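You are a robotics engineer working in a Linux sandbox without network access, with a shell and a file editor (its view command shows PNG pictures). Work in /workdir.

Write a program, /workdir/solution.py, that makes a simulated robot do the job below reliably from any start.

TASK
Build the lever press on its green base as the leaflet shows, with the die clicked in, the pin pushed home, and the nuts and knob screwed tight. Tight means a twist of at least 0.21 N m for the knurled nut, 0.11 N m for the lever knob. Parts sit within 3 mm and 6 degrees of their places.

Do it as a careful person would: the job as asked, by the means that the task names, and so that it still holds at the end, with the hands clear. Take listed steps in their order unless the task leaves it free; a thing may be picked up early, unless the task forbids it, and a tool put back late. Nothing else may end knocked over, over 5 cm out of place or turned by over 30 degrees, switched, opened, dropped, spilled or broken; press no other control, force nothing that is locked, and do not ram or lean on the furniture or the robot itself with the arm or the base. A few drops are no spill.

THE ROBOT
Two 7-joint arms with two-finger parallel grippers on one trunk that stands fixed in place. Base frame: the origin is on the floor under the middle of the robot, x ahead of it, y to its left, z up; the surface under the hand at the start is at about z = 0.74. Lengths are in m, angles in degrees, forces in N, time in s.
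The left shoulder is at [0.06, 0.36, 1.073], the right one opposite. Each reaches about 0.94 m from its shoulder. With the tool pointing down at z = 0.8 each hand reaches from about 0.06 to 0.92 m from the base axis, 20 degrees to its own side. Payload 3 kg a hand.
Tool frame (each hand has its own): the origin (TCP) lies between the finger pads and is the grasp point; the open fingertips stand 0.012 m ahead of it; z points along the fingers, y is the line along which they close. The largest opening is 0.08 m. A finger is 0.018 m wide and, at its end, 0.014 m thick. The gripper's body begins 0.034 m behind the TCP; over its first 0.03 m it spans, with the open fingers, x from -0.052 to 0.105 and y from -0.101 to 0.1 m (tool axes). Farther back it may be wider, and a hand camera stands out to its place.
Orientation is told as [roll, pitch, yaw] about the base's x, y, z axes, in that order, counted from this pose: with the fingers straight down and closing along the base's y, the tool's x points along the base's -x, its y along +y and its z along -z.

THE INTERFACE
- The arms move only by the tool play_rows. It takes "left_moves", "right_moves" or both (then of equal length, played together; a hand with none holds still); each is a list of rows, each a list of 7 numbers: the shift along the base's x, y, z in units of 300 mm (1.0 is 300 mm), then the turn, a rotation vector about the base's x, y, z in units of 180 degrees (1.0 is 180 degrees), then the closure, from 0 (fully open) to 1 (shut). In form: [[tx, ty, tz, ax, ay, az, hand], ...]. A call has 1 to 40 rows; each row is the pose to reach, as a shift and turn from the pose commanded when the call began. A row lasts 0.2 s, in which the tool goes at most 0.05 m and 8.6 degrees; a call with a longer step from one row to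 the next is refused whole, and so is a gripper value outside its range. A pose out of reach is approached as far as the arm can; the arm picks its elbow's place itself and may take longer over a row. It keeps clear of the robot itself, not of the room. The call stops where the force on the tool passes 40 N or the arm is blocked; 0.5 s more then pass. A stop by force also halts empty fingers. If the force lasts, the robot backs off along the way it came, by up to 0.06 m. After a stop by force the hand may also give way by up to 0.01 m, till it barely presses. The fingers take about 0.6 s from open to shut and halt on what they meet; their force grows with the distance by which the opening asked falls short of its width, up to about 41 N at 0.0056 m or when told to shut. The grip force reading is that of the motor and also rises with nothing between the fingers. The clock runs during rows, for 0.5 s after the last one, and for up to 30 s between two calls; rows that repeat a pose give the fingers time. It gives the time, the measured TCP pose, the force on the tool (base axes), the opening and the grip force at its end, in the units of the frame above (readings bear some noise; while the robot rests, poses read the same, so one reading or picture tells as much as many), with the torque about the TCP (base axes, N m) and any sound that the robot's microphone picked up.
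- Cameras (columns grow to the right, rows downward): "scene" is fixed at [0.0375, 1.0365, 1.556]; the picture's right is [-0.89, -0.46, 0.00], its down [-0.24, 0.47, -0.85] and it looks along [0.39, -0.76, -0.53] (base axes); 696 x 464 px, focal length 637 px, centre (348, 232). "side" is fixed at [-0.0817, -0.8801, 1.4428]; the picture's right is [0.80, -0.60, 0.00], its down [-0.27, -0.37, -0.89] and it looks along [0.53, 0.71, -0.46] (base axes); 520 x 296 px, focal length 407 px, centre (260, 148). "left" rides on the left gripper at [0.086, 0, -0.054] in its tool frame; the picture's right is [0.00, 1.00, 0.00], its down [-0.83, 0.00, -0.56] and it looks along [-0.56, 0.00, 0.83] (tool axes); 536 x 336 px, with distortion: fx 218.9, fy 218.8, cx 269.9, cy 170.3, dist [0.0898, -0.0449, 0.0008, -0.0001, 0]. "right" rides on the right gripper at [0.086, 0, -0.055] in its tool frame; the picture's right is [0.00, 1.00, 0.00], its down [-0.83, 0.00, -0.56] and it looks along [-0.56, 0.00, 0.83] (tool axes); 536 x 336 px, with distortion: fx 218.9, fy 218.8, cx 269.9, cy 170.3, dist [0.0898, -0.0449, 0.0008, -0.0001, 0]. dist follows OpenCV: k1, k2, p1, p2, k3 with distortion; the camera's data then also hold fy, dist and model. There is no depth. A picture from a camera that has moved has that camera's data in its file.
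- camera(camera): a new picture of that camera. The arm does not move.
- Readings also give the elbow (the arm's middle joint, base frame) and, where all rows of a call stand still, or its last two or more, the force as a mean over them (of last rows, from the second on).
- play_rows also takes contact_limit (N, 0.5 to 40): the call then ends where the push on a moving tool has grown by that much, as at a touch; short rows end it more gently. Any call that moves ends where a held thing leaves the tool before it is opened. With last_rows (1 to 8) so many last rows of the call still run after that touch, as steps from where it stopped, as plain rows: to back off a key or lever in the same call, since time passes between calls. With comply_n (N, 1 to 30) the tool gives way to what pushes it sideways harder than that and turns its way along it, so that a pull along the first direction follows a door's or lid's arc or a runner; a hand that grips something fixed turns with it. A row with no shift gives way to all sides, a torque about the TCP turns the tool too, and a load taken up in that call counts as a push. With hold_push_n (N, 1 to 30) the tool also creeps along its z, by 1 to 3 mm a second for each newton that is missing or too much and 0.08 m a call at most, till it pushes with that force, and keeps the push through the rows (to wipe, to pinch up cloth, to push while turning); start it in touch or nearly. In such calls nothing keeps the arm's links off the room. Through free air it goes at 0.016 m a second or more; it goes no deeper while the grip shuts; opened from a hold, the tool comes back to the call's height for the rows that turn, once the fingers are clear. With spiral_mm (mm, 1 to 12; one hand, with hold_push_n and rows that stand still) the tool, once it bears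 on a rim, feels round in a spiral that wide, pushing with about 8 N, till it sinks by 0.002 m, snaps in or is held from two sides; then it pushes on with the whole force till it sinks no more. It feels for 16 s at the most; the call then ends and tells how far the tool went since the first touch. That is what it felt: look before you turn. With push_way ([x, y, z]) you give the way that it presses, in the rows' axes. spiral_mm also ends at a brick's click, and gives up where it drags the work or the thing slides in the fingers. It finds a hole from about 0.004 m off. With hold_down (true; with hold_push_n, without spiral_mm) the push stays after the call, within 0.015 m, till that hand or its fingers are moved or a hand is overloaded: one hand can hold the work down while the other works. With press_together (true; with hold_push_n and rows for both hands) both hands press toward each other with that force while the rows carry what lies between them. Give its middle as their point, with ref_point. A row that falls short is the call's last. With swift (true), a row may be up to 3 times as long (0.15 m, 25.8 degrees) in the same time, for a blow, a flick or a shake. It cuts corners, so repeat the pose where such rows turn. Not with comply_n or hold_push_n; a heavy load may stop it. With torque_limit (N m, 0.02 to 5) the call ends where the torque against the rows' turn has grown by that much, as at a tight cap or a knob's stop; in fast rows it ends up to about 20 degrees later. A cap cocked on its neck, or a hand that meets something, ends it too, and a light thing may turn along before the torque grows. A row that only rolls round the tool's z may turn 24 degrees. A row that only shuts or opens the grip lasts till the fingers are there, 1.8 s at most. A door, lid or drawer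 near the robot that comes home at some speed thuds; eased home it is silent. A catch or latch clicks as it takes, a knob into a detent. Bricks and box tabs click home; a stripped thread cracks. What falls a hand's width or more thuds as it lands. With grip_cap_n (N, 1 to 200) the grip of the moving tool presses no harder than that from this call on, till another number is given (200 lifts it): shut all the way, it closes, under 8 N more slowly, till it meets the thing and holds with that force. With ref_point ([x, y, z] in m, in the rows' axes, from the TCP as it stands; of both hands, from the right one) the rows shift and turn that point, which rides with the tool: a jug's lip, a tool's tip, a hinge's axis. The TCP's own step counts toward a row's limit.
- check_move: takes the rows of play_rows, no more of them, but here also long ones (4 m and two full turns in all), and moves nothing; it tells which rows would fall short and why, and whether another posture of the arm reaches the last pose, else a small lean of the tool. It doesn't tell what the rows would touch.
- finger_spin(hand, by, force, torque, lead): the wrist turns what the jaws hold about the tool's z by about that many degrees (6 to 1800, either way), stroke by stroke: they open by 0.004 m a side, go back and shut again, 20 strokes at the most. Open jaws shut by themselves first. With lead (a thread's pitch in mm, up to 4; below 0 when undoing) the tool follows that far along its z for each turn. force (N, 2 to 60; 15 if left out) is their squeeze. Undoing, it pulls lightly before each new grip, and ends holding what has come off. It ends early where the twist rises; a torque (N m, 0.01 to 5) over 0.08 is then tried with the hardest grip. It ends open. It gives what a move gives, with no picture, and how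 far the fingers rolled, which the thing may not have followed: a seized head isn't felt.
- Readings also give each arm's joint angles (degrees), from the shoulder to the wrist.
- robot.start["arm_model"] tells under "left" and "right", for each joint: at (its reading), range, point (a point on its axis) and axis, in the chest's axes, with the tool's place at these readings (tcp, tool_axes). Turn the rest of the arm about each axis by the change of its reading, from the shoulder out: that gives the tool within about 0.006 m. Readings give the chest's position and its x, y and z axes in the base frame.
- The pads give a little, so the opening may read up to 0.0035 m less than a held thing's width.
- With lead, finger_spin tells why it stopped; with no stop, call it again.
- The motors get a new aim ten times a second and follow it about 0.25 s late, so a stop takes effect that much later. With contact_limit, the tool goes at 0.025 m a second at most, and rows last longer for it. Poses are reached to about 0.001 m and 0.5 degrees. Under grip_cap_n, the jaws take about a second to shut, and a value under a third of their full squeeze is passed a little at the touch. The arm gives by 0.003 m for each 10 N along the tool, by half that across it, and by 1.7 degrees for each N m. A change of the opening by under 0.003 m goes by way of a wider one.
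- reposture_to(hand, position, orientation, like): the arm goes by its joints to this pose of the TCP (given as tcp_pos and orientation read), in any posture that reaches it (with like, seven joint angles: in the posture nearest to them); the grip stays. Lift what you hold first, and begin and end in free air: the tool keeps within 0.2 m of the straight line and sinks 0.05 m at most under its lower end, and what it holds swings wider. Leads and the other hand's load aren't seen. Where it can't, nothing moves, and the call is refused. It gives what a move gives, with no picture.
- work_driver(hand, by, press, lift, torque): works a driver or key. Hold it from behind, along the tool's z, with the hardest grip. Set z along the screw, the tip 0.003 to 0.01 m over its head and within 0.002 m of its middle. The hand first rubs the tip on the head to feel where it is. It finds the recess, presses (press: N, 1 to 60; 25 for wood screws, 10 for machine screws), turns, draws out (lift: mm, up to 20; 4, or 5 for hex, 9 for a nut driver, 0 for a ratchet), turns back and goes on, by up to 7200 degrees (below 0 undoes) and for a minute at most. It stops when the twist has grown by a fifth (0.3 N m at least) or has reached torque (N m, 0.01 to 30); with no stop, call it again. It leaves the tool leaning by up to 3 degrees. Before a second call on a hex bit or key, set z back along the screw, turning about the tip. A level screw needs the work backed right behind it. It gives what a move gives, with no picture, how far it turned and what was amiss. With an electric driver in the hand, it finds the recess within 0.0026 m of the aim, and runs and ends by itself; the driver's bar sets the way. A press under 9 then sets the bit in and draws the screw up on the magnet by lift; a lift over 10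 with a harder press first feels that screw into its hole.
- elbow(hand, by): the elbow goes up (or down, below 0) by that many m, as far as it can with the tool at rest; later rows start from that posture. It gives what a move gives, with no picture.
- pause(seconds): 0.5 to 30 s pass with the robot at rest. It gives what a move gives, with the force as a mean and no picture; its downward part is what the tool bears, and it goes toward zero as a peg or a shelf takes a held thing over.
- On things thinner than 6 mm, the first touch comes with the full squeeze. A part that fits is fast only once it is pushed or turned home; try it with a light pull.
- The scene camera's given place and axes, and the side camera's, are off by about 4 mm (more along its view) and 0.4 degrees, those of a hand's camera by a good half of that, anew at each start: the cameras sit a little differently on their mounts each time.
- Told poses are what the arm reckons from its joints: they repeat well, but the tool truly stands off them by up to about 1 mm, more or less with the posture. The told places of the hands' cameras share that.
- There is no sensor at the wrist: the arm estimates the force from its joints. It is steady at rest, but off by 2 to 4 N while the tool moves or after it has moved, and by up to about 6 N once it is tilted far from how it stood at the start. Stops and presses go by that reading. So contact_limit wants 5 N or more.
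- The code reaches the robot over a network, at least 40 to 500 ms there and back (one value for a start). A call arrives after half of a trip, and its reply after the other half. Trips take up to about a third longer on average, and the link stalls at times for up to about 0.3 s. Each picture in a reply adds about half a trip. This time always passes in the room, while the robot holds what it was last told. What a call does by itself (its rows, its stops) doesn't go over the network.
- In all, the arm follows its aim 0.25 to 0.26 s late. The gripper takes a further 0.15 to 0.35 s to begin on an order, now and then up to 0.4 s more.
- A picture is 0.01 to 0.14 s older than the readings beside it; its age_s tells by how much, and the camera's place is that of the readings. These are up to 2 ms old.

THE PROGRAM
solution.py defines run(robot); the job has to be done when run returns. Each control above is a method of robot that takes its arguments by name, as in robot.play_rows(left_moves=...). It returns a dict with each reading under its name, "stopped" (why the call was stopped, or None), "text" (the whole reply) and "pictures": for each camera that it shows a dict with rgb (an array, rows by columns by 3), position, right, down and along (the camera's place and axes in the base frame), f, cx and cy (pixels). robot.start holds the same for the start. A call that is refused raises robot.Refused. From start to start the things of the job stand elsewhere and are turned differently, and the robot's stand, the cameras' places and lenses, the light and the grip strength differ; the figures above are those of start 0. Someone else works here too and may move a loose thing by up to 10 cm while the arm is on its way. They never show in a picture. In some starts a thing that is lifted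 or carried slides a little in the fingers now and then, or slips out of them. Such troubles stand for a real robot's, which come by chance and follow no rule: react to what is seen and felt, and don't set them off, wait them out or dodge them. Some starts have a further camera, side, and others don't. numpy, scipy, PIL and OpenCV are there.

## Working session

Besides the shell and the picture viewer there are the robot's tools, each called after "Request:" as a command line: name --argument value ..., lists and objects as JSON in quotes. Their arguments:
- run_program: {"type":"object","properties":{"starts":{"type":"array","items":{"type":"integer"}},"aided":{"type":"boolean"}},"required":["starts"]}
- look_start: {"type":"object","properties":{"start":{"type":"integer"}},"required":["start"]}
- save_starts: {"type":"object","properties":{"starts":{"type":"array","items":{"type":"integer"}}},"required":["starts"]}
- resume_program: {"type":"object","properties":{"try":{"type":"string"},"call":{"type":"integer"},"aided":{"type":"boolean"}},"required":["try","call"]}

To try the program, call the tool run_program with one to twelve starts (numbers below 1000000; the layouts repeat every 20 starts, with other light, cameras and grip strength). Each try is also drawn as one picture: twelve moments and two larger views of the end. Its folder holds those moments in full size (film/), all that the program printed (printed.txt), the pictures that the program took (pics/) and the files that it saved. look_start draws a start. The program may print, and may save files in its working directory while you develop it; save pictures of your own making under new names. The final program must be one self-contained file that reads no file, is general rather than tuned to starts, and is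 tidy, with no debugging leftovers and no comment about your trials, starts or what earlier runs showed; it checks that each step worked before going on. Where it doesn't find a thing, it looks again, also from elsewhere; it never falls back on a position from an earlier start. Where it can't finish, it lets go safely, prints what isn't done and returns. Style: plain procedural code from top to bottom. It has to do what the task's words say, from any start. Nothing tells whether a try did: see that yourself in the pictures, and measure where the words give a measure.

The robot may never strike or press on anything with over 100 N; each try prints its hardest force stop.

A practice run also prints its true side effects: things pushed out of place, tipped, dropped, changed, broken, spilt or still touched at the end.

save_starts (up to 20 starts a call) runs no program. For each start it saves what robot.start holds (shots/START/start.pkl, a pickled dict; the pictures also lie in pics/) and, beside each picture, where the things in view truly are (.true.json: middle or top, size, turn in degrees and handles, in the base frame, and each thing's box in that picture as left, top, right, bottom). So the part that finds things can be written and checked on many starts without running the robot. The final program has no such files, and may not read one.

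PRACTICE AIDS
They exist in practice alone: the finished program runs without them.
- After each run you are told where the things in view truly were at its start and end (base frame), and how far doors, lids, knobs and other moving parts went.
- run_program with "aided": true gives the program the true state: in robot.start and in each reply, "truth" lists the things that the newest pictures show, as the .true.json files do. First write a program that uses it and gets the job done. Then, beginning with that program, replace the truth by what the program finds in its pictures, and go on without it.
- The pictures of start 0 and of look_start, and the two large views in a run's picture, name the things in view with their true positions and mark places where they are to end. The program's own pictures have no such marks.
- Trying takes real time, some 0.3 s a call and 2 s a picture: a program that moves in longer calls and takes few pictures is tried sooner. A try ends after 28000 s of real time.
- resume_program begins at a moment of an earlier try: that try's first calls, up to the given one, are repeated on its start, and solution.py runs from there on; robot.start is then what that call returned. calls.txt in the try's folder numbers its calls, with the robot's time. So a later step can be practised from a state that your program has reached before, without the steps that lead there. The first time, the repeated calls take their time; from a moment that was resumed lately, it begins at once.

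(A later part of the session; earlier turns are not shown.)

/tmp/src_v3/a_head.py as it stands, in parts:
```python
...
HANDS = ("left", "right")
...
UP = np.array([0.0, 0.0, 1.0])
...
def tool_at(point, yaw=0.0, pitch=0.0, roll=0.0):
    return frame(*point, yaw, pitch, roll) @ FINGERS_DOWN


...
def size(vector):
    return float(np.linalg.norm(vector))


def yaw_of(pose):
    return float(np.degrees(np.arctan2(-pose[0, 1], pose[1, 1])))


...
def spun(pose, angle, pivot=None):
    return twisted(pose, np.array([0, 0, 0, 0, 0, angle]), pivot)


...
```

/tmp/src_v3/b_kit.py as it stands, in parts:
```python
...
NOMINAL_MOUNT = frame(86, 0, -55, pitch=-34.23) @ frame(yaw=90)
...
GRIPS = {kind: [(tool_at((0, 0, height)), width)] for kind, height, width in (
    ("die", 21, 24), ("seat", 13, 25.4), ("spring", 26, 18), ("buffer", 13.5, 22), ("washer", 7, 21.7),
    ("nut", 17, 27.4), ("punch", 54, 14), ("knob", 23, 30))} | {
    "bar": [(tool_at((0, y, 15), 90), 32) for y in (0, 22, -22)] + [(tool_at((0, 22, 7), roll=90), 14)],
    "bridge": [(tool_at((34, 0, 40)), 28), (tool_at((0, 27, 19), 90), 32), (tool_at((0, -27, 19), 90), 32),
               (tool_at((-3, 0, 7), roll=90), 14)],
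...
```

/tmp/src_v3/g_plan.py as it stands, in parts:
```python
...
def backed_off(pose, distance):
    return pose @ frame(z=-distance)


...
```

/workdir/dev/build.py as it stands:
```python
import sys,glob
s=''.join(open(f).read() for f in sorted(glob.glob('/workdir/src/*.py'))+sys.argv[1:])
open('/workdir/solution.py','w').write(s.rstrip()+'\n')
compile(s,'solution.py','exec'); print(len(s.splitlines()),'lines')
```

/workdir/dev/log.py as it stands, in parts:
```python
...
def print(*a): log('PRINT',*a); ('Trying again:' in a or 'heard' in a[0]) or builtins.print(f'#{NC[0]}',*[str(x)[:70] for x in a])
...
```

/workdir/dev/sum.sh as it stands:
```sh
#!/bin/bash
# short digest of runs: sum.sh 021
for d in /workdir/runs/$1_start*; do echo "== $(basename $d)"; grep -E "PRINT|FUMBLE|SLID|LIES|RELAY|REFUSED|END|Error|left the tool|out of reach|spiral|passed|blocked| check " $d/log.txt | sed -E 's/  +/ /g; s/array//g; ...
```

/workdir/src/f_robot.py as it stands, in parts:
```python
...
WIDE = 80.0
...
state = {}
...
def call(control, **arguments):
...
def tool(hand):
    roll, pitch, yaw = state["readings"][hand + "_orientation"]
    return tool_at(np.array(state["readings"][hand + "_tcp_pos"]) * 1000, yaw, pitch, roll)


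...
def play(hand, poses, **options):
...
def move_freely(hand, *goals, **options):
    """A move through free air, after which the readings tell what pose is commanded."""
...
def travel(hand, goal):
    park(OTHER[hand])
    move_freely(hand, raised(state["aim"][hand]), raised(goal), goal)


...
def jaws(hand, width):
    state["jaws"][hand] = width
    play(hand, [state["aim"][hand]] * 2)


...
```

```bash
cd /workdir && cp -r src /tmp/src_v3b && dev/sum.sh 023 190
```

```text
== 023_start75
#210 PRINT Trying again: the buffer is not where it was seen
#245 LIES buffer 4 views at [205.6 320.3 6.6] score 0.90 (([205.4, 320.4, 6.2]), ([0., 0.]), 0) [] 7 s
#326 check hort: row 5, 6 (row 5: joint 7 at its end (1 is at the shoulder); short by 0.004 m and 74.0 degrees; another posture of the arm reaches the last pose)
#534 PLAN pin left RELAY cost 15.8 pick [-165.3 -62.9 13.5 -51.2 180. ] put [-158.4 -134.6 13.5 -90. 180. ] 
#681 PRINT The press is built.
#681 END cpu 80 t 1156.1
== 023_start76
#184 PLAN bar left RELAY cost 11.0 pick [-68.9 288. 15.1 14.9 168. ] put [ 59.8 254.3 15.1 -30. 168. ] 
#294 PLAN pin left RELAY cost 18.2 pick [-121.5 -93.3 13.5 -56.8 180. ] put [ -34.1 -170.6 13.5 -60. 180. ] 
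#686 check hort: row 5, 6 (row 5: joint 7 at its end (1 is at the shoulder); short by 0.003 m and 57.0 degrees; another posture of the arm reaches the last pose)
#691 PRINT The press is built.
#691 END cpu 76 t 1438.3
== 023_start82
#154 SLID spring [ 0. -0.2 19.6 -0. -0.3] near [ 0. -0.2 19.6 -0. ] scores 0.55 0.51 w 16.4
#154 PRINT Trying again: the spring sits askew in the fingers
#212 PRINT Trying again: the bar is not where it was seen
#248 LIES bar 4 views at [ 71.3 240.8 7.3] score 0.94 (([ 70.9, 240.9, 7.2]), ([-159.9, 0. ]), 0) [] 26 s
#280 SLID buffer [ 0. -0. 1.3 -0. 0. ] near [ 0. -0. 1.3 -0. ] scores 0.7 0.7 w 20.3
#577 PLAN pin right RELAY cost 15.9 pick [-158.5 -42.3 13.5 114.4 180. ] put [ -26.2 -177. 13.5 60. 180. ] 
#724 PRINT The press is built.
#724 END cpu 117 t 1231.5
== 023_start84
#217 SLID buffer [ 0. -0.3 10.3 -0. -0.1] near [ 0. -0.3 10.3 -0. ] scores 0.3 0.23 w 21.0
#231 PRINT Trying again: the grip on the buffer has the wrong width
#237 PRINT Trying again: the buffer is not where it was seen
#272 LIES buffer 4 views at [113.2 352.7 6.6] score 0.89 (([113.2, 352.8, 6.2]), ([0., 0.]), 0) [] 7 s
#314 PLAN bridge right RELAY cost 5.2 pick [ 69.8 -118.6 40. 10. 180. ] put [-167.7 63.1 40. 90. 180. ] 
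#695 check hort: row 5, 6 (row 5: joint 7 at its end (1 is at the shoulder); short by 0.003 m and 70.0 degrees; another posture of the arm reaches the last pose)
#700 PRINT The press is built.
#700 END cpu 83 t 1205.9
== 023_start85
#129 play r 20 {} t 194.8 [-178.3 186.6 55.3] [-0.5, -0.3, 61.6] Mz 0.04 w 0.0 24.8 stopped in row 10 (right hand): the held thing left the tool; the commanded pose is now the measured [39.8
#129 PRINT Trying again: the seat slipped out of the fingers
#166 LIES seat 4 views at [-173. 241.1 3.8] score 0.83 (([-172.9, 240.9, 4.1]), ([0., 0.]), 0) [] 7 s
#238 PRINT Trying again: the bar is not where it was seen
#273 LIES bar 4 views at [-78.4 336.7 7.3] score 0.95 (([-78.5, 337.1, 7.5]), ([67.8, 0. ]), 0) [] 23 s
#305 play l 20 {} t 524.1 [ 41.9 209.4 42.3] [0.2, -0.5, -22.0] Mz -0.2 w 0.0 23.1 stopped in row 15 (left hand): the held thing left the tool; the commanded pose is now the measured [29.3, 
#305 PRINT Trying again: the buffer slipped out of the fingers
#342 LIES buffer 4 views at [ 50.6 265.7 6.6] score 0.89 (([ 50.9, 265.9, 6.1]), ([0., 0.]), 0) [] 7 s
#562 SLID nut [ 0. -0. 3.9 0. 0.1] near [ 0. -0. 3.9 0. ] scores 0.8 0.8 w 26.2
#649 PLAN pin right RELAY cost 15.5 pick [-180.1 10.8 13.5 96.5 180. ] put [ -77.3 -168.1 13.5 30. 180. ] 
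#698 SLID pin [-0. 0.9 -1. 0. -0.5] near [-0. 0.9 -1. 0. ] scores 0.48 0.47 w 14.4
#802 PRINT The press is built.
#802 END cpu 133 t 1387.7
== 023_start88
#183 PLAN pin left RELAY cost 17.0 pick [-108.3 -17. 13.5 -75.1 180. ] put [-35.5 134.1 13.5 -30. 180. ] 
#188 play l 2 {'contact_limit': 8} t 292.0 [-107.7 -17.3 13.6] [-0.1, 0.1, -74.1] Mz -0.08 w 28.6 0.0 stopped in row 2 (left hand): the force on the tool passed its limit at 40 N (the readin
#641 PRINT The press is built.
#641 END cpu 68 t 1082.1
== 023_start97
#109 LIES spring 4 views at [-246.9 -83.8 17. ] score 0.72 (([-246.9, -83.4, 17.4]), ([0., 0.]), 0) [] 7 s
#182 PRINT Trying again: the spring is not where it was seen
#218 LIES spring 4 views at [-190.5 282.4 17. ] score 0.69 (([-190.7, 282. , 17.1]), ([-0., 0.]), 0) [] 5 s
#277 SLID bar [-0. -0.1 3.9 -0. -0.3] near [-0. -0.1 3.9 -0. ] scores 0.76 0.78 w 31.8
#308 check short: row 4, 5 (row 4: joint 4 at its end (1 is at the shoulder); short by 0.058 m and 0.0 degrees; another posture of the arm reaches the last pose)
#309 check short: row 4, 5 (row 4: joint 4 at its end (1 is at the shoulder); short by 0.058 m and 0.0 degrees; another posture of the arm reaches the last pose)
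#310 check short: row 5, 6 (row 5: joint 4 at its end (1 is at the shoulder); short by 0.056 m and 0.0 degrees; another posture of the arm reaches the last pose)
#311 check short: row 5, 6 (row 5: joint 4 at its end (1 is at the shoulder); short by 0.056 m and 0.0 degrees; another posture of the arm reaches the last pose)
#312 check short: row 5, 6 (row 5: joint 4 at its end (1 is at the shoulder); short by 0.056 m and 0.0 degrees; another posture of the arm reaches the last pose)
#313 check short: row 5, 6 (row 5: joint 4 at its end (1 is at the shoulder); short by 0.056 m and 0.0 degrees; another posture of the arm reaches the last pose)
#314 check short: row 5, 6 (row 5: joint 4 at its end (1 is at the shoulder); short by 0.056 m and 0.0 degrees; another posture of the arm reaches the last pose)
#315 check short: row 5, 6 (row 5: joint 4 at its end (1 is at the shoulder); short by 0.056 m and 0.0 degrees; another posture of the arm reaches the last pose)
#359 PLAN nut right RELAY cost 7.2 pick [ 88.4 8.5 17. 158. 180. ] put [-104.5 -1. 17. 32. 180. ] 
#643 play r 20 {} t 1125.2 [ 57.8 -168.4 53.5] [-0.1, -0.3, -5.7] Mz 0.16 w 0.0 16.7 stopped in row 12 (right hand): the held thing left the tool; the commanded pose is now the measured [3.3
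#643 PRINT Trying again: the lever slipped out of the fingers
#679 LIES lever 4 views at [ 43.1 -213.5 10.2] score 0.75 (([ 42.7, -213.6, 10.8]), ([-10.7, 0. ]), 0) [] 52 s
#808 check hort: row 5, 6 (row 5: joint 7 at its end (1 is at the shoulder); short by 0.003 m and 45.0 degrees; another posture of the arm reaches the last pose)
#813 PRINT The press is built.
#813 END cpu 187 t 1475.2
== 023_start98
#415 PLAN nut right RELAY cost 8.7 pick [140.3 -83.3 17. 14. 168. ] put [ -41.3 -139. 17. 62. 168. ] 
#511 check w 9, 10, 11 (row 9: joint 2, 7 at its end (1 is at the shoulder); short by 0.027 m and 70.0 degrees; another posture of the arm reaches the last pose)
#512 PLAN lever right RELAY cost 5.8 pick [ 88.4 -332.9 13.5 44.4 180. ] put [-131.4 126.5 13.5 60. 180. ] 
#657 check hort: row 5, 6 (row 5: joint 7 at its end (1 is at the shoulder); short by 0.003 m and 62.0 degrees; another posture of the arm reaches the last pose)
#662 PRINT The press is built.
#662 END cpu 84 t 1288.4
```

View /workdir/runs/023_start88/film.png

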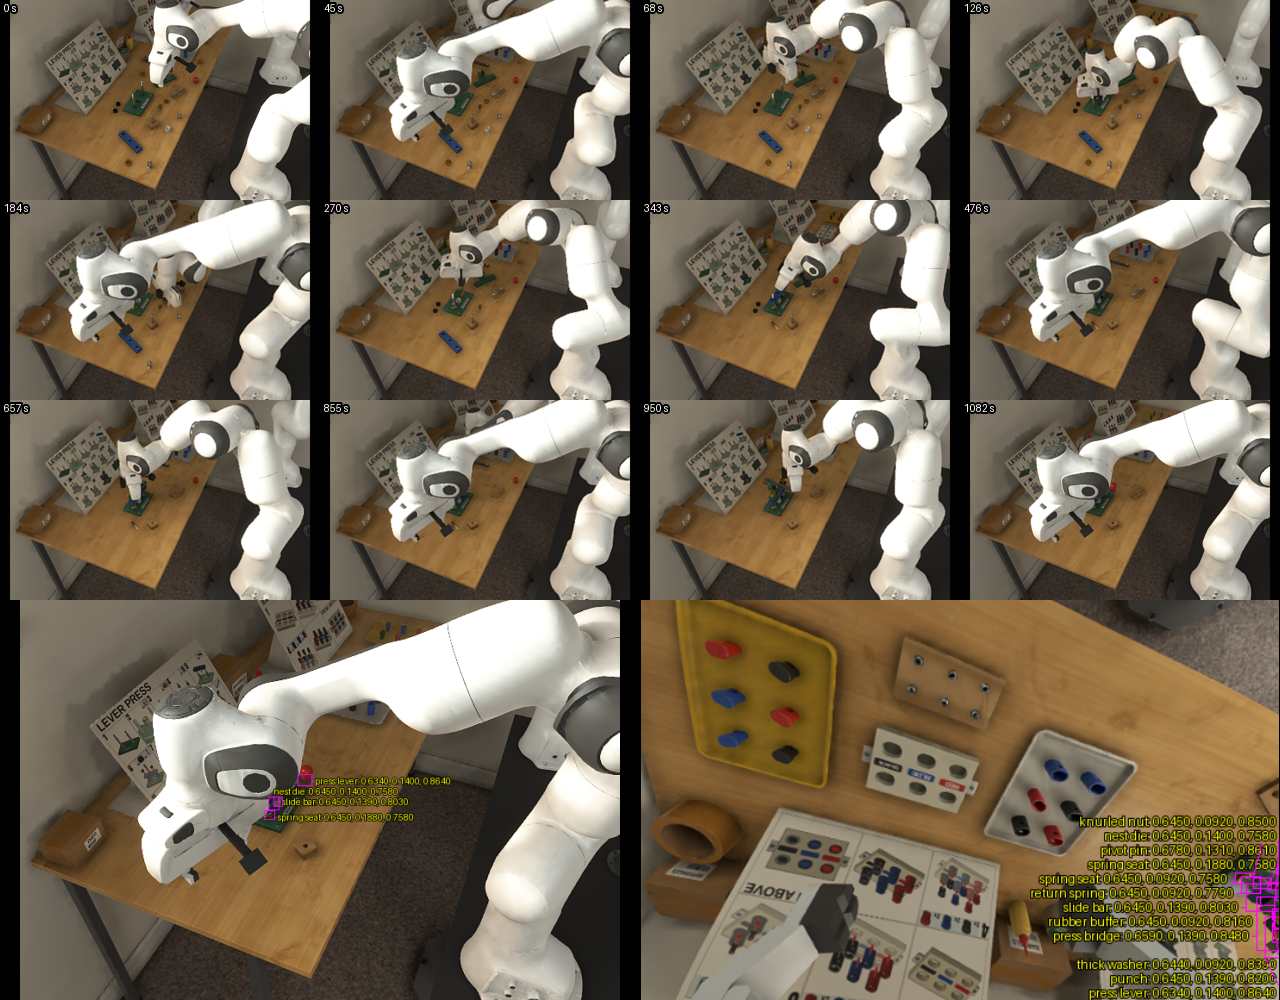

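```bash
cd /workdir && grep -E "^#(18[3-9]|19[0-6]) " runs/023_start88/log.txt | cut -c1-400; grep -n -A3 -E "^ *188" runs/023_start88/calls.txt | cut -c1-600; grep "base \[" runs/023_start*/log.txt | cut -c1-200; ls runs/023_start88 | tr '\n' ' ' | cut -c1-1500
```

```text
#183 PLAN pin left RELAY cost 17.0 pick [-108.3  -17.    13.5  -75.1  180. ] put [-35.5 134.1  13.5 -30.  180. ] gripcost 0.0 1.4 s [ 71.  30. -40. 128.  27.   8.  13.]
#188   play l 2 {'contact_limit': 8} t 292.0 [-107.7  -17.3   13.6] [-0.1, 0.1, -74.1] F [0.4, 2.6, 1.3] Mz -0.08 w 28.6 0.0 stopped in row 2 (left hand): the force on the tool passed its limit at 40 N (the readings are from 
#190   took [-0.3  0.   0.1  0.  -0.1  0. ] w 14.5 scores [np.float64(0.7), np.float64(0.72), np.float64(0.73)] []
#191   play l 2 {'contact_limit': 15} t 295.0 [-107.4  -17.3   29.2] [-0.2, 0.1, -74.0] F [-0.8, -0.5, -1.6] Mz -0.36 w 14.4 39.9
#192   held pin [0. 0. 0. 0. 0.] near [ 0.  0. -0.  0.] scores 0.85 0.85 w 14.4
#192   way 8 z [86] 0.2 s
#194   play l 3 {'contact_limit': 15} t 301.5 [-35.6 134.1  27.4] [-0.1, 0.0, -29.8] F [-0.4, 2.2, -0.1] Mz 0.0 w 14.4 39.5
#195   held pin [0. 0. 0. 0. 0.] near [0. 0. 0. 0.] scores 0.82 0.82 w 14.4
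#196   play l 13 {'contact_limit': 6} t 305.0 [-35.7 134.   13.3] [-0.1, 0.0, -29.8] F [-0.8, 2.9, -0.8] Mz -0.04 w 14.4 40.3
188:188 292.0 s play_rows
189-189 293.4 s play_rows
190-190 293.5 s camera
191-191 295.0 s play_rows
runs/023_start75/log.txt:#75 base [645.2  -9.8 739.5] 0.03 leaflet [189.  -39.9   0.    4.    0. ]
runs/023_start76/log.txt:#76 base [595.1 139.3 739.3] -0.08 leaflet [187.   19.7   0.   -0.1   0. ]
runs/023_start82/log.txt:#76 base [495.4  90.  740. ] 0.08 leaflet [211.   -9.7   0.    5.6   0. ]
runs/023_start84/log.txt:#75 base [695.3  90.4 739.8] 0.02 leaflet [179.  -11.9   0.   -2.    0. ]
runs/023_start85/log.txt:#75 base [644.7 -10.1 739.1] 0.01 leaflet [173.   -4.    0.    4.5   0. ]
runs/023_start88/log.txt:#75 base [645.  139.5 739.5] 0.03 leaflet [201.  -39.9   0.    0.5   0. ]
runs/023_start97/log.txt:#109 base [495.2  40.2 739.5] 0.07 leaflet [169.  -33.8   0.    0.1   0. ]
runs/023_start98/log.txt:#75 base [645.1  90.  739.3] 0.06 leaflet [207.  -11.8   0.   -1.4   0. ]
calls.txt film film.png log.txt pics printed.txt s0075_die.pkl s0075_plan.pkl s0099_plan.pkl s0099_seat.pkl s0119_plan.pkl s0119_seat.pkl s0140_plan.pkl s0140_spring.pkl s0161_plan.pkl s0161_spring.pkl s0182_bar.pkl s0182_plan.pkl s0198_plan.pkl s0219_buffer.pkl s0219_plan.pkl s0240_buffer.pkl s0240_plan.pkl s0262_plan.pkl s0262_punch.pkl s0281_bridge.pkl s0281_plan.pkl s0301_plan.pkl s0301_washer.pkl s0323_plan.pkl s0323_washer.pkl s0344_nut.pkl s0344_plan.pkl s0428_nut.pkl s0428_plan.pkl s0509_lever.pkl s0509_plan.pkl s0529_pin.pkl s0529_plan.pkl s0555_knob.pkl s0555_plan.pkl solution.py v0004.pkl v0008.pkl v0011.pkl v0014.pkl v0017.pkl v0020.pkl v0023.pkl v0026.pkl v0029.pkl v0032.pkl v0035.pkl v0038.pkl v0041.pkl v0045.pkl v0048.pkl v0051.pkl v0054.pkl v0057.pkl v0060.pkl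 v0063.pkl v0066.pkl v0069.pkl v0072.pkl v0075.pkl v0078.pkl v0080.pkl v0083.pkl v0085.pkl v0089.pkl v0099.pkl v0102.pkl v0104.pkl v0107.pkl v0109.pkl v0111.pkl v0119.pkl v0123.pkl v0125.pkl v0128.pkl v0130.pkl v0132.pkl v0140.pkl v0144.pkl v0146.pkl v0149.pkl v0151.pkl v0153.pkl v0161.pkl v0164.pkl v0166.pkl v0169.pkl v0171.pkl v0174.pkl v0182.pkl v0185.pkl v0187.pkl v0190.pkl v0192.pkl v0195.pkl v0201.pkl v0203.pkl v0206.pkl v0208.pkl v0211.pkl v0219.pkl v0223.pkl v0225.pkl v0228.pkl v0230.pkl v0232.pkl v0240.pkl v0244.pkl v0246.pkl v0249.pkl v0251.pkl v0254.pkl v0262.pkl v0265.pkl v0267.pkl v0270.pkl v0272.pkl v0274.pkl v0281.pkl v0284.pkl v0286.pkl v0289.pkl v0291.pkl v0293.pkl v0301.pkl v0306.pkl v03
```

```bash
cd /workdir && grep -E "^#188 " runs/023_start88/log.txt | cut -c100-900; echo; grep -h -E "passed its limit" runs/02[0-3]_start*/log.txt | cut -c1-330; grep -B6 "passed its limit" runs/021_start57/log.txt runs/022_start72/log.txt | cut -c1-300; cat dev/off.py | head -60; cat dev/show.py
```

```text
 1.3] Mz -0.08 w 28.6 0.0 stopped in row 2 (left hand): the force on the tool passed its limit at 40 N (the readings are from 

#584   play r 2 {} t 1132.9 [ -36.9 -143.    13.3] [0.0, 0.2, 59.9] F [0.6, -0.3, 0.5] Mz -0.06 w 33.3 0.0 stops so far: 1, the hardest at 40 N stopped in row 1 (right hand): the force on the tool passed its limit at 40 N (the readings are from [7.8, 45.8, 21.5, 105.7, -28.2, 34.0, -12.7]
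#614   play r 2 {} t 1202.6 [ -36.8 -142.7   13. ] [0.0, 0.1, 60.2] F [0.5, -0.6, 1.1] Mz -0.24 w 33.3 0.1 stops so far: 2, the hardest at 40 N stopped in row 1 (right hand): the force on the tool passed its limit at 40 N (the readings are from [7.8, 45.9, 21.6, 105.6, -28.4, 34.0, -12.8]
#259   play l 17 {} t 473.2 [-129.8  -43.4   80.7] [-0.5, -0.2, -52.1] F [0.4, 1.7, -2.5] Mz 0.01 w 13.0 0.0 stops so far: 1, the hardest at 40 N stopped in row 6 (left hand): the force on the tool passed its limit at 40 N (the readings are from  [27.2, 30.1, 4.5, 117.3, -3.2, 32.8, -18.4]
#283   play r 16 {} t 656.5 [-2.9  2.  53.7] [-5.2, 63.8, 177.6] F [-0.5, -4.4, -0.8] Mz 0.3 w 23.0 23.1 stops so far: 1, the hardest at 42 N stopped in row 16 (right hand): the force on the tool passed its limit at 42 N (the readings are fro [121.3, 88.7, -65.3, 139.1, -8.4, -23.8, -69.5]
#305   play r 16 {} t 733.7 [-2.8  0.3 51.8] [-4.5, 63.3, 178.1] F [1.0, -2.9, 3.8] Mz -0.09 w 22.6 22.8 stops so far: 2, the hardest at 42 N stopped in row 16 (right hand): the force on the tool passed its limit at 41 N (the readings are fro [122.0, 90.8, -67.6, 138.6, -17.1, -24.3, -60.7]
#329   play r 2 {} t 813.9 [-2.1 -0.6 52. ] [-2.5, 64.5, 179.4] F [3.2, -1.8, 6.9] Mz -0.15 w 22.6 22.9 stops so far: 3, the hardest at 42 N stopped in row 2 (right hand): the force on the tool passed its limit at 40 N (the readings are from [123.1, 92.7, -68.6, 138.1, -20.9, -22.9, -56.4]
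#198   play r 2 {'hold_push_n': 8, 'spiral_mm': 3} t 328.3 [ 0.2 48.2 75.6] [-0.1, -5.1, 62.0] F [0.4, 0.6, 1.5] Mz -0.06 w 16.8 40.0 stops so far: 1, the hardest at 40 N stopped in row 2 (right hand): the force on the tool passed its limit at 40 N (the readings are from
#561   play r 2 {} t 950.0 [ -25.7 -102.9   49.3] [-2.3, -2.7, 92.8] F [-1.8, -0.8, 2.9] Mz -0.02 w 34.8 0.1 stopped in row 2 (right hand): the force on the tool passed its limit at 47 N (the readings are from [8.0, 51.0, 25.0, 90.8, -27.2, 41.0, -48.2]
#188   play l 2 {'contact_limit': 8} t 292.0 [-107.7  -17.3   13.6] [-0.1, 0.1, -74.1] F [0.4, 2.6, 1.3] Mz -0.08 w 28.6 0.0 stopped in row 2 (left hand): the force on the tool passed its limit at 40 N (the readings are from 
runs/021_start57/log.txt-#192   play r 20 {'contact_limit': 6} t 318.8 [  0.5  50.3 124.7] [0.2, -2.2, 62.0] F [0.7, 1.6, 0.8] Mz -0.02 w 16.8 39.7 stopped in row 20 (right hand): the force on the tool changed by as much as was asked; the commanded
runs/021_start57/log.txt-#193   play r 20 {'contact_limit': 8} t 320.3 [  0.8  50.4 124.4] [0.2, -2.2, 62.0] F [1.7, 1.1, 2.2] Mz -0.03 w 16.8 40.3 stopped in row 5 (right hand): the force on the tool changed by as much as was asked; the commanded 
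runs/021_start57/log.txt-#194   SLID spring [ 1.8 -0.2 12.4  5.  -0.2] near [ 0.  -0.3  0.4  0. ] scores 0.64 0.64 w 16.8 (array([-3.2,  0.2,  2.9]), 1)
runs/021_start57/log.txt-#195   play r 2 {'contact_limit': 10} t 322.0 [  0.7  48.5 127. ] [-0.1, -5.1, 62.0] F [0.4, 1.3, 0.3] Mz -0.16 w 16.8 39.9
runs/021_start57/log.txt-#196   play r 20 {'contact_limit': 10} t 323.9 [  0.3  48.9 123.9] [-0.1, -5.1, 62.1] F [1.3, 3.4, 3.3] Mz -0.12 w 16.8 40.1 stopped in row 6 (right hand): the force on the tool changed by as much as was asked; the commanded 
runs/021_start57/log.txt-#197   held spring [ 1.8 -0.2 12.4  5.  -0.2] near [ 0.  -0.   0.4  0. ] scores 0.74 0.72 w 16.8 (array([-1.9, -0.4,  2.4]), 1)
runs/021_start57/log.txt:#198   play r 2 {'hold_push_n': 8, 'spiral_mm': 3} t 328.3 [ 0.2 48.2 75.6] [-0.1, -5.1, 62.0] F [0.4, 0.6, 1.5] Mz -0.06 w 16.8 40.0 stops so far: 1, the hardest at 40 N stopped in row 2 (right hand): the force on the tool passed its limit at 40 N (the readings are from
--
runs/022_start72/log.txt-#517 FUMBLE washer [  0.2 -47.6 126.3  49.9 179.9]
runs/022_start72/log.txt-#518 PRINT Trying again: the washer slipped out of the fingers
runs/022_start72/log.txt-#520   play r 2 {'contact_limit': 20} t 888.7 [  0.1 -47.7 166.2] [0.1, 0.0, 49.8] F [0.2, 0.2, -2.2] Mz -0.11 w 8.1 0.1
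runs/022_start72/log.txt-#530   CHECK washer None home 0.22 [ 0.  -0.1 -0.   0.   0.   0. ] raised 0.18 [ 0.1 -1.   3.8] [[-0.0, 48.0, 100.0, -74.0, 6], [-28.0, -106.0, 2.0, -77.0, 0]]
runs/022_start72/log.txt-#556 LIES washer 4 views at [ -27.5 -106.     2.4] score 0.85 (array([ -28.2, -106.1,    2.2]), array([0., 0.]), 0) [[-0.0, 48.0, 100.0, -74.0, 6], [-28.0, -106.0, 2.0, -77.0, 0]] 6 s
runs/022_start72/log.txt-#557 PLAN washer right final cost 11.8 pick [ -28.2 -106.1   13.5   92.   180. ] put [ -0.1 -48.  111.   49.9 180. ] gripcost 0.0 0.6 s [  4.  43.  28.  94. -20.  45. -51.]
runs/022_start72/log.txt:#561   play r 2 {} t 950.0 [ -25.7 -102.9   49.3] [-2.3, -2.7, 92.8] F [-1.8, -0.8, 2.9] Mz -0.02 w 34.8 0.1 stopped in row 2 (right hand): the force on the tool passed its limit at 47 N (the readings are from [8.0, 51.0, 25.0, 90.8, -27.2, 41.0, -48.2]
import os; os.environ['OMP_NUM_THREADS']='1'; os.environ['OPENBLAS_NUM_THREADS']='1'
import sys,glob,pickle,time
sys.path.insert(0,'/workdir/dev')
from ut import load,save,grid
for f in sorted(glob.glob('/workdir/src/*.py')): exec(compile(open(f).read(),f,'exec'))
np.set_printoptions(precision=2,suppress=True,linewidth=170)
def mkview(f,mount=None):
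    p=load(f); h=p.get('hand') or ('left' if 'left' in os.path.basename(f) else 'right')
    v=make_view(p,p['tcp'][0]*1000,p['read'][h+'_grip_width']*1000 if 'read' in p else 80,NOMINAL_MOUNT if mount is None else mount[h])
    v['hand']=h; v['thing']=p.get('thing'); v['truth']=p.get('truth'); v['B']=p.get('B'); v['file']=f
    return v
def overlay(v,items,k=4,pad=10,wh=None,others=(),gain=True):
    uv=np.vstack([project(v,outline(v,s,p,others)[0]) if not isinstance(s,np.ndarray) else project(v,s) for s,p in items])
    if len(uv)==0: return np.zeros((10,10,3),np.uint8)
    lo=(uv.min(0)-pad).astype(int); hi=(uv.max(0)+pad).astype(int)
    if wh: lo=((lo+hi)/2-np.array(wh)/2).astype(int); hi=lo+wh
    g=min(2,230/np.percentile(v['rgb'][max(lo[1],0):hi[1],max(lo[0],0):hi[0]],98)) if gain else 1
    M=np.array([[k,0,(0.5-lo[0])*k-0.5],[0,k,(0.5-lo[1])*k-0.5]],float)
    im=np.clip(cv2.warpAffine(v['rgb']*np.float32(g),M,tuple(((hi-lo)*k).astype(int)),flags=cv2.INTER_CUBIC),0,255).astype(np.uint8)
    for q in np.round((uv-lo+0.5)*k-1).astype(int): cv2.rectangle(im,tuple(q),tuple(q+1),(255,0,255),-1)
    return np.ascontiguousarray(im[::-1,::-1])
def rectify(v,pose,xs,ys,res):
    x,y=np.meshgrid(np.arange(xs[0],xs[1],res),np.arange(ys[1],ys[0],-res))
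    px=project(v,apply(pose,np.stack([x,y,0*x],-1)))
    return sample(v['rgb'],px,cv2.INTER_CUBIC),sample(v['mask'],px)
def ruled(im,xs,ys,res,step=5):
    im=np.clip(im*min(2.2,240/np.percentile(im,98)),0,255).astype(np.uint8).copy()
    for x in range(int(np.ceil(xs[0]/step))*step,int(xs[1]),step):
        for y in range(int(np.ceil(ys[0]/step))*step,int(ys[1]),step):
            cv2.circle(im,(round((x-xs[0])/res),round((ys[1]-y)/res)),1 if x%10==0 and y%10==0 else 0,(0,255,255),-1)
        if x%10==0: cv2.putText(im,str(x),(round((x-xs[0])/res)-8,10),0,0.35,(255,255,255),1)
    for y in range(int(np.ceil(ys[0]/10))*10,int(ys[1]),10): cv2.putText(im,str(y),(0,round((ys[1]-y)/res)+4),0,0.35,(255,255,255),1)
    return im
def truepose(t):
    k=t['name'].split()[-1]; c=np.array(t['centre'])*1000; z=t['foot_top_z'][0]*1000
    if k=='bar': return frame(c[0],c[1],z,t['yaw']+90)
    if k=='bridge': return frame(c[0],c[1],z,t['yaw']+90)@frame(x=-15)
    if k=='lever': return frame(c[0],c[1],z,t['yaw']+90)
    if k=='pin': return frame(c[0],c[1],z,t['yaw']+90)@frame(y=-16.5)
    return frame(c[0],c[1],z)
def V(f):
    p=pickle.load(open(f,'rb')); p['rgb']=cv2.imdecode(p['png'],-1)
    v=make_view(p,p['tcp_mm'],p['opening'],p['mount']); v.update(load=p['load'],truth=p['truth'],things=p['things'],base=p['base'],file=f,raw=p['rgb'])
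    return v
def views_of(run,lo=0,hi=99999): return [f for f in sorted(glob.glob(f'/workdir/runs/{run}/v*.pkl')) if lo<=int(f[-8:-4])<=hi]
def prep(run,lo,hi):
    views=[V(f) for f in views_of(run,lo,hi)]
    s=pickle.load(open([f for f in sorted(glob.glob(f'/workdir/runs/{run}/s[0-9]*.pkl')) if int(os.path.basename(f)[1:5])<=lo][-1],'rb')); state.update(s); state['things']=views[0]['things']
    state['stands']=[(STANDS['punch' if len(a)==1 else 'washer'],b) for a,b in state['stands']]
    return views
import sys; sys.path.insert(0,'/workdir/dev')
from ut import *
import pickle,cv2
# show.py out cols scale [crop x0,y0,x1,y1|-] files...   (hand pictures are turned upright)
out,cols,scale,crop=sys.argv[1],int(sys.argv[2]),float(sys.argv[3]),sys.argv[4]
ims=[]
for f in sys.argv[5:]:
    im=(lambda p: p['rgb'] if 'rgb' in p else cv2.imdecode(p['png'],-1))(pickle.load(open(f,'rb'))) if f.endswith('pkl') else np.array(Image.open(f).convert('RGB'))
    hand=im.shape[:2]==(336,536)
    if crop!='-':
        a=list(map(int,crop.split(','))); im=im[a[1]:a[3],a[0]:a[2]]
    if hand: im=im[::-1,::-1]
    im=np.clip(im*(min(2.0,225/np.percentile(im,99))),0,255).astype(np.uint8)
    ims.append(np.ascontiguousarray(im))
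save(out,grid(ims,cols,scale))
```

```bash
cd /workdir && for s in 97 85 88; do echo == $s; grep -E "torque_limit" runs/023_start$s/log.txt | grep -E "stopped" | sed -E 's/  +/ /g; s/ F \[[^]]*\]//' | cut -c1-210; done; sed -n 1,40p runs/023_start97/printed.txt
```

```text
== 97
#480 play l 12 {'torque_limit': 0.36} t 821.5 [ -0.1 47.8 122.8] [0.0, 0.0, -83.4] Mz 0.04 w 26.3 22.9 stopped in row 8 (left hand): the torque grew by the amount asked; the commanded pose is now the mea
#515 play l 12 {'torque_limit': 0.36} t 892.1 [ -0.6 48.1 120.5] [0.0, -0.3, -43.7] Mz 0.16 w 27.4 22.7 stopped in row 6 (left hand): the torque grew by the amount asked; the commanded pose is now the mea
#520 play l 27 {'torque_limit': 0.31} t 899.0 [ 0.6 48. 119.8] [-0.1, 0.1, 19.0] Mz 0.1 w 27.4 23.0 stopped in row 4 (left hand): the torque grew by the amount asked; the commanded pose is now the mea
#525 play l 27 {'torque_limit': 0.32} t 911.8 [ -0. 47.5 119.9] [0.0, 0.2, -49.5] Mz 0.07 w 27.4 22.6 stopped in row 27 (left hand): the torque grew by the amount asked; the commanded pose is now the me
#595 play l 12 {'torque_limit': 0.36} t 1044.1 [ -0.2 -48.6 120.2] [0.0, 0.1, -163.2] Mz 0.11 w 26.3 22.9 stopped in row 12 (left hand): the torque grew by the amount asked; the commanded pose is now the me
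#615 play l 27 {'torque_limit': 0.31} t 1086.6 [ 0.2 -48.3 120. ] [-0.1, 0.0, 13.1] Mz 0.08 w 26.3 23.2 stopped in row 4 (left hand): the torque grew by the amount asked; the commanded pose is now the mea
#620 play l 27 {'torque_limit': 0.31} t 1092.9 [ 0.6 -48.2 120. ] [0.0, -0.1, 13.5] Mz 0.14 w 26.3 22.7 stopped in row 3 (left hand): the torque grew by the amount asked; the commanded pose is now the mea
#625 play l 27 {'torque_limit': 0.31} t 1099.5 [ 0.4 -48.3 120. ] [0.0, 0.0, 7.3] Mz 0.02 w 26.6 23.2 stopped in row 5 (left hand): the torque grew by the amount asked; the commanded pose is now the mea
#794 play r 12 {'torque_limit': 0.3} t 1446.9 [-84.3 1.5 151. ] [-0.1, 0.0, 174.3] Mz 0.01 w 28.9 22.7 stopped in row 4 (right hand): the torque grew by the amount asked; the commanded pose is now the me
#799 play r 27 {'torque_limit': 0.3} t 1454.3 [-84.6 0.2 151.1] [-0.1, -0.1, -178.2] Mz 0.01 w 28.9 22.8 stopped in row 6 (right hand): the torque grew by the amount asked; the commanded pose is now the me
#804 play r 27 {'torque_limit': 0.3} t 1460.4 [-84.3 0.1 151.5] [-0.1, -0.1, -167.4] Mz -0.04 w 28.9 23.1 stopped in row 3 (right hand): the torque grew by the amount asked; the commanded pose is now the me
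== 85
#536 play l 12 {'torque_limit': 0.36} t 916.0 [ -0.6 48.1 119.7] [0.0, -0.2, -22.7] Mz 0.17 w 26.5 32.4 stopped in row 5 (left hand): the torque grew by the amount asked; the commanded pose is now the mea
#541 play l 27 {'torque_limit': 0.36} t 922.9 [ -0.8 47.7 119.8] [0.0, 0.0, 15.8] Mz 0.03 w 26.2 31.5 stopped in row 6 (left hand): the torque grew by the amount asked; the commanded pose is now the mea
#546 play l 27 {'torque_limit': 0.36} t 932.7 [ -0.3 48. 119.7] [0.0, 0.0, -20.0] Mz -0.11 w 26.2 32.1 stopped in row 19 (left hand): the torque grew by the amount asked; the commanded pose is now the me
#616 play l 12 {'torque_limit': 0.36} t 1063.7 [ -0.6 -48.2 120.1] [-0.1, 0.1, -168.0] Mz -0.28 w 26.2 32.2 stopped in row 12 (left hand): the torque grew by the amount asked; the commanded pose is now the me
#621 play l 27 {'torque_limit': 0.36} t 1072.0 [ -0.2 -48.1 119.9] [0.0, 0.0, 10.8] Mz -0.23 w 26.2 31.9 stopped in row 6 (left hand): the torque grew by the amount asked; the commanded pose is now the mea
#631 play l 12 {'torque_limit': 0.36} t 1091.4 [ -0.4 -48.1 120.1] [0.0, 0.0, -29.9] Mz 0.19 w 26.4 32.0 stopped in row 5 (left hand): the torque grew by the amount asked; the commanded pose is now the mea
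#636 play l 27 {'torque_limit': 0.36} t 1098.4 [ -0.3 -48.1 120.1] [0.0, 0.1, 7.5] Mz -0.06 w 26.2 31.9 stopped in row 7 (left hand): the torque grew by the amount asked; the commanded pose is now the mea
#641 play l 27 {'torque_limit': 0.36} t 1105.5 [ 0. -48.1 120.1] [0.0, 0.1, 8.3] Mz 0.05 w 26.2 31.9 stopped in row 7 (left hand): the torque grew by the amount asked; the commanded pose is now the mea
#783 play r 12 {'torque_limit': 0.3} t 1355.9 [-83.8 1.1 151.3] [-0.2, -0.3, 160.9] Mz -0.3 w 28.6 31.3 stopped in row 4 (right hand): the torque grew by the amount asked; the commanded pose is now the me
#788 play r 27 {'torque_limit': 0.3} t 1363.2 [-82.8 -0.1 151.5] [-0.1, 0.0, 163.1] Mz -0.16 w 28.7 32.0 stopped in row 9 (right hand): the torque grew by the amount asked; the commanded pose is now the me
#793 play r 27 {'torque_limit': 0.3} t 1369.9 [-83.4 1.5 151.7] [-0.1, -0.2, 171.2] Mz -0.03 w 28.8 32.5 stopped in row 5 (right hand): the torque grew by the amount asked; the commanded pose is now the me
== 88
#412 play l 12 {'torque_limit': 0.36} t 671.8 [ -0.7 48.2 120.6] [0.0, 0.1, -152.4] Mz -0.39 w 26.1 39.3 stopped in row 12 (left hand): the torque grew by the amount asked; the commanded pose is now the me
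#417 play l 27 {'torque_limit': 0.36} t 683.0 [ 1.2 48.3 120. ] [0.1, -0.1, -12.6] Mz 0.01 w 26.2 40.2 stopped in row 21 (left hand): the torque grew by the amount asked; the commanded pose is now the me
#422 play l 27 {'torque_limit': 0.36} t 689.9 [ -0.3 48.5 120.6] [0.0, 0.1, 24.9] Mz -0.04 w 26.2 40.0 stopped in row 8 (left hand): the torque grew by the amount asked; the commanded pose is now the mea
#492 play r 12 {'torque_limit': 0.36} t 821.1 [ 0.5 -48.3 119.8] [0.0, 0.3, -8.2] Mz -0.23 w 26.2 40.5 stopped in row 12 (right hand): the torque grew by the amount asked; the commanded pose is now the m
#497 play r 27 {'torque_limit': 0.36} t 829.8 [ -0.5 -48.2 120. ] [0.0, 0.1, 170.9] Mz -0.08 w 26.1 39.3 stopped in row 7 (right hand): the torque grew by the amount asked; the commanded pose is now the me
#502 play r 27 {'torque_limit': 0.36} t 839.9 [ -0.1 -47.9 120. ] [0.0, -0.2, 132.4] Mz 0.2 w 26.2 39.6 stopped in row 21 (right hand): the torque grew by the amount asked; the commanded pose is now the m
#624 play l 12 {'torque_limit': 0.3} t 1059.3 [-84.4 1. 151.7] [-0.2, -0.2, -1.3] Mz -0.31 w 28.3 40.0 stopped in row 5 (left hand): the torque grew by the amount asked; the commanded pose is now the mea
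#629 play l 27 {'torque_limit': 0.3} t 1066.1 [-84.3 1.7 151.5] [0.2, 0.2, 20.0] Mz -0.41 w 28.8 39.9 stopped in row 7 (left hand): the torque grew by the amount asked; the commanded pose is now the mea
#634 play l 27 {'torque_limit': 0.3} t 1072.1 [-83.5 1.7 150.9] [0.3, 0.0, 28.2] Mz -0.39 w 28.6 40.0 stopped in row 4 (left hand): the torque grew by the amount asked; the commanded pose is now the mea
#813 The press is built.
```

```bash
cd /workdir && cat > dev/tight.py <<'EOF'
def run(robot):
    state.update({"robot": robot, "readings": dict(robot.start), "heard": "", "bench": 739.5, "load": None, 'things':[],
                  "last seen": {}, "jaws": dict.fromkeys(HANDS, WIDE), "mount": dict.fromkeys(HANDS, NOMINAL_MOUNT)})
    call('pause',seconds=0.5)
    state["aim"] = {hand: tool(hand) for hand in HANDS}
    B=np.array(BASE)
    for hand,kind,place,yaw in JOBS:
        grip,width=GRIPS[kind][0]
        level=tool_at(B+place+UP*(grip[2,3]+1),yaw)
        state['jaws'][hand]=width+5.5
        travel(hand,backed_off(level,70)); move_freely(hand,level,step=10)
        def read():
            m=np.mean([call('pause',seconds=1.5)[hand+'_moment'][2] for _ in range(4)])
            T=robot.camera(camera=hand).get('truth',[])
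            T=[t for t in T if t['name'].endswith(kind) and size(np.array(t['centre'])[:2]*1000-(B+place)[:2])<10]
            return '%.1f:%.2f/%s'%(yaw_of(tool(hand))-yaw,m,int(T[0]['yaw']) if T else '-')
        out=[read()]
        jaws(hand,0); out.append(read())
        for a in list(range(-2,-25,-2))+[-14,-8,-4,0,3,6,9,12,15,18,22]:
            play(hand,[spun(level,a)]*3); out.append(read())
        print(kind,place,state['readings'][hand+'_gripper_force'],*out)
        jaws(hand,width+5.5); move_freely(hand,backed_off(state['aim'][hand],70))
EOF
cat > /tmp/j.py <<'EOF'
BASE=(495.2,40.2,739.5); JOBS=(('left','nut',(0,48,102),-15),('left','nut',(0,-48,102),30),('right','knob',(-83.5,0.5,127),90))
EOF
python dev/build.py dev/tight.py /tmp/j.py; tail -3 runs/023_start97/calls.txt
```

```text
1686 lines
811 1471.0 s play_rows
812 1471.1 s camera
813 1475.2 s play_rows
```

Request:
resume_program --try "023_start97" --call 813 --aided true

```text
start 97: the program ran to its end; ended at 2251 s after 461 calls; force stops 0; side effects: none; picture: runs/024_start97/film.png
truly, at the start (base frame, m): spring seat middle [0.435, 0.123, 0.744], turned 0.0 degrees; return spring middle [0.248, -0.043, 0.757], turned 41.0 degrees; rubber buffer middle [0.349, 0.381, 0.746], turned -85.0 degrees; thick washer middle [0.334, -0.13, 0.76], turned -112.0 degrees; spring seat middle [0.615, 0.317, 0.744], turned -105.0 degrees; return spring middle [0.306, 0.269, 0.757], turned 114.0 degrees; rubber buffer middle [0.557, 0.199, 0.746], turned 164.0 degrees; thick washer middle [0.315, -0.177, 0.76], turned -112.0 degrees; slide bar middle [0.423, 0.271, 0.747], turned 46.0 degrees; punch middle [0.329, 0.112, 0.78], turned -64.0 degrees; press bridge middle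 [0.556, -0.1, 0.765], turned -168.0 degrees; press lever middle [0.515, -0.226, 0.75], turned -102.0 degrees; pivot pin middle [0.328, 0.007, 0.747], turned -95.0 degrees; nest die middle [0.514, 0.276, 0.75], turned 8.0 degrees; knurled nut middle [0.32, -0.319, 0.748], turned 44.0 degrees; knurled nut middle [0.583, 0.048, 0.748], turned 53.0 degrees
truly, at the end (base frame, m): spring seat middle [0.495, -0.008, 0.758], turned -25.0 degrees; return spring middle [0.495, -0.007, 0.779], turned 45.0 degrees; rubber buffer middle [0.495, -0.008, 0.816], turned -84.0 degrees; thick washer middle [0.494, 0.088, 0.839], turned -88.0 degrees; spring seat middle [0.495, 0.088, 0.758], turned -116.0 degrees; return spring middle [0.494, 0.088, 0.779], turned 105.0 degrees; thick washer middle [0.494, -0.008, 0.839], turned -125.0 degrees; slide bar middle [0.495, 0.04, 0.803], turned 90.0 degrees; punch middle [0.495, 0.04, 0.82], turned -74.0 degrees; press bridge middle [0.509, 0.04, 0.848], turned -90.0 degrees; press lever middle [0.483, 0.041, 0.864], turned -91.0 degrees; pivot pin middle [0.528, 0.03, 0.861], turned 166.0 degrees; nest die middle [0.495, 0.04, 0.758], turned -16.0 degrees; knurled nut middle [0.495, -0.008, 0.85], turned -19.0 degrees; knurled nut middle [0.495, 0.088, 0.85], turned -138.0 degrees; lever knob middle [0.412, 0.042, 0.884], turned -58.0 degrees
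nut (0, 48, 102) 23.1 0.1:0.07/-177 0.1:0.04/-177 -2.1:0.06/-177 -4.3:0.06/-177 -6.2:-0.08/-177 -8.1:0.04/-177 -10.0:-0.05/-176 -12.3:-0.04/-176 -14.2:-0.08/-175 -15.9:0.17/-175 -17.7:0.15/-175 -19.8:0.09/-176 -21.8:0.16/-177 -23.8:0.17/-177 -14.2:0.08/-175 -8.4:0.07/-169 -4.1:0.07/-165 -0.1:0.11/-160 2.8:0.01/-157 5.8:0.04/-154 8.7:-0.13/-151 11.8:-0.05/-148 14.9:-0.27/-145 17.8:-0.09/-142 21.8:-0.01/-138
nut (0, -48, 102) 23.0 -0.0:-0.01/-22 -0.0:-0.03/-22 -2.3:-0.06/-21 -4.1:0.10/-21 -5.9:-0.11/-21 -8.0:-0.20/-21 -10.2:-0.11/-20 -12.2:-0.17/-20 -14.1:-0.02/-20 -16.0:0.00/-20 -17.7:0.08/-21 -19.8:0.15/-21 -21.8:0.26/-21 -23.8:0.11/-22 -13.9:-0.07/-21 -8.1:-0.01/-20 -4.2:-0.08/-20 -0.1:-0.03/-19 2.8:0.02/-19 5.8:0.06/-19 9.0:-0.07/-19 11.9:0.03/-19 14.9:0.02/-19 17.6:-0.32/-19 20.7:-0.71/-19
knob (-83.5, 0.5, 127) 22.9 -0.1:0.24/- -0.1:0.20/- -1.1:0.48/- -3.3:0.65/- -5.1:0.72/- -7.2:0.56/- -9.0:0.61/- -11.6:0.49/- -13.7:0.40/- -15.4:0.39/- -17.2:0.52/- -19.4:0.34/- -21.6:0.27/- -23.4:0.34/- -14.0:0.03/- -8.1:0.10/- -4.2:0.11/- 0.2:0.07/- 3.0:0.23/- 6.1:0.15/- 9.3:0.18/- 12.2:0.14/- 15.2:0.15/- 18.3:0.13/- 22.1:0.07/-
```

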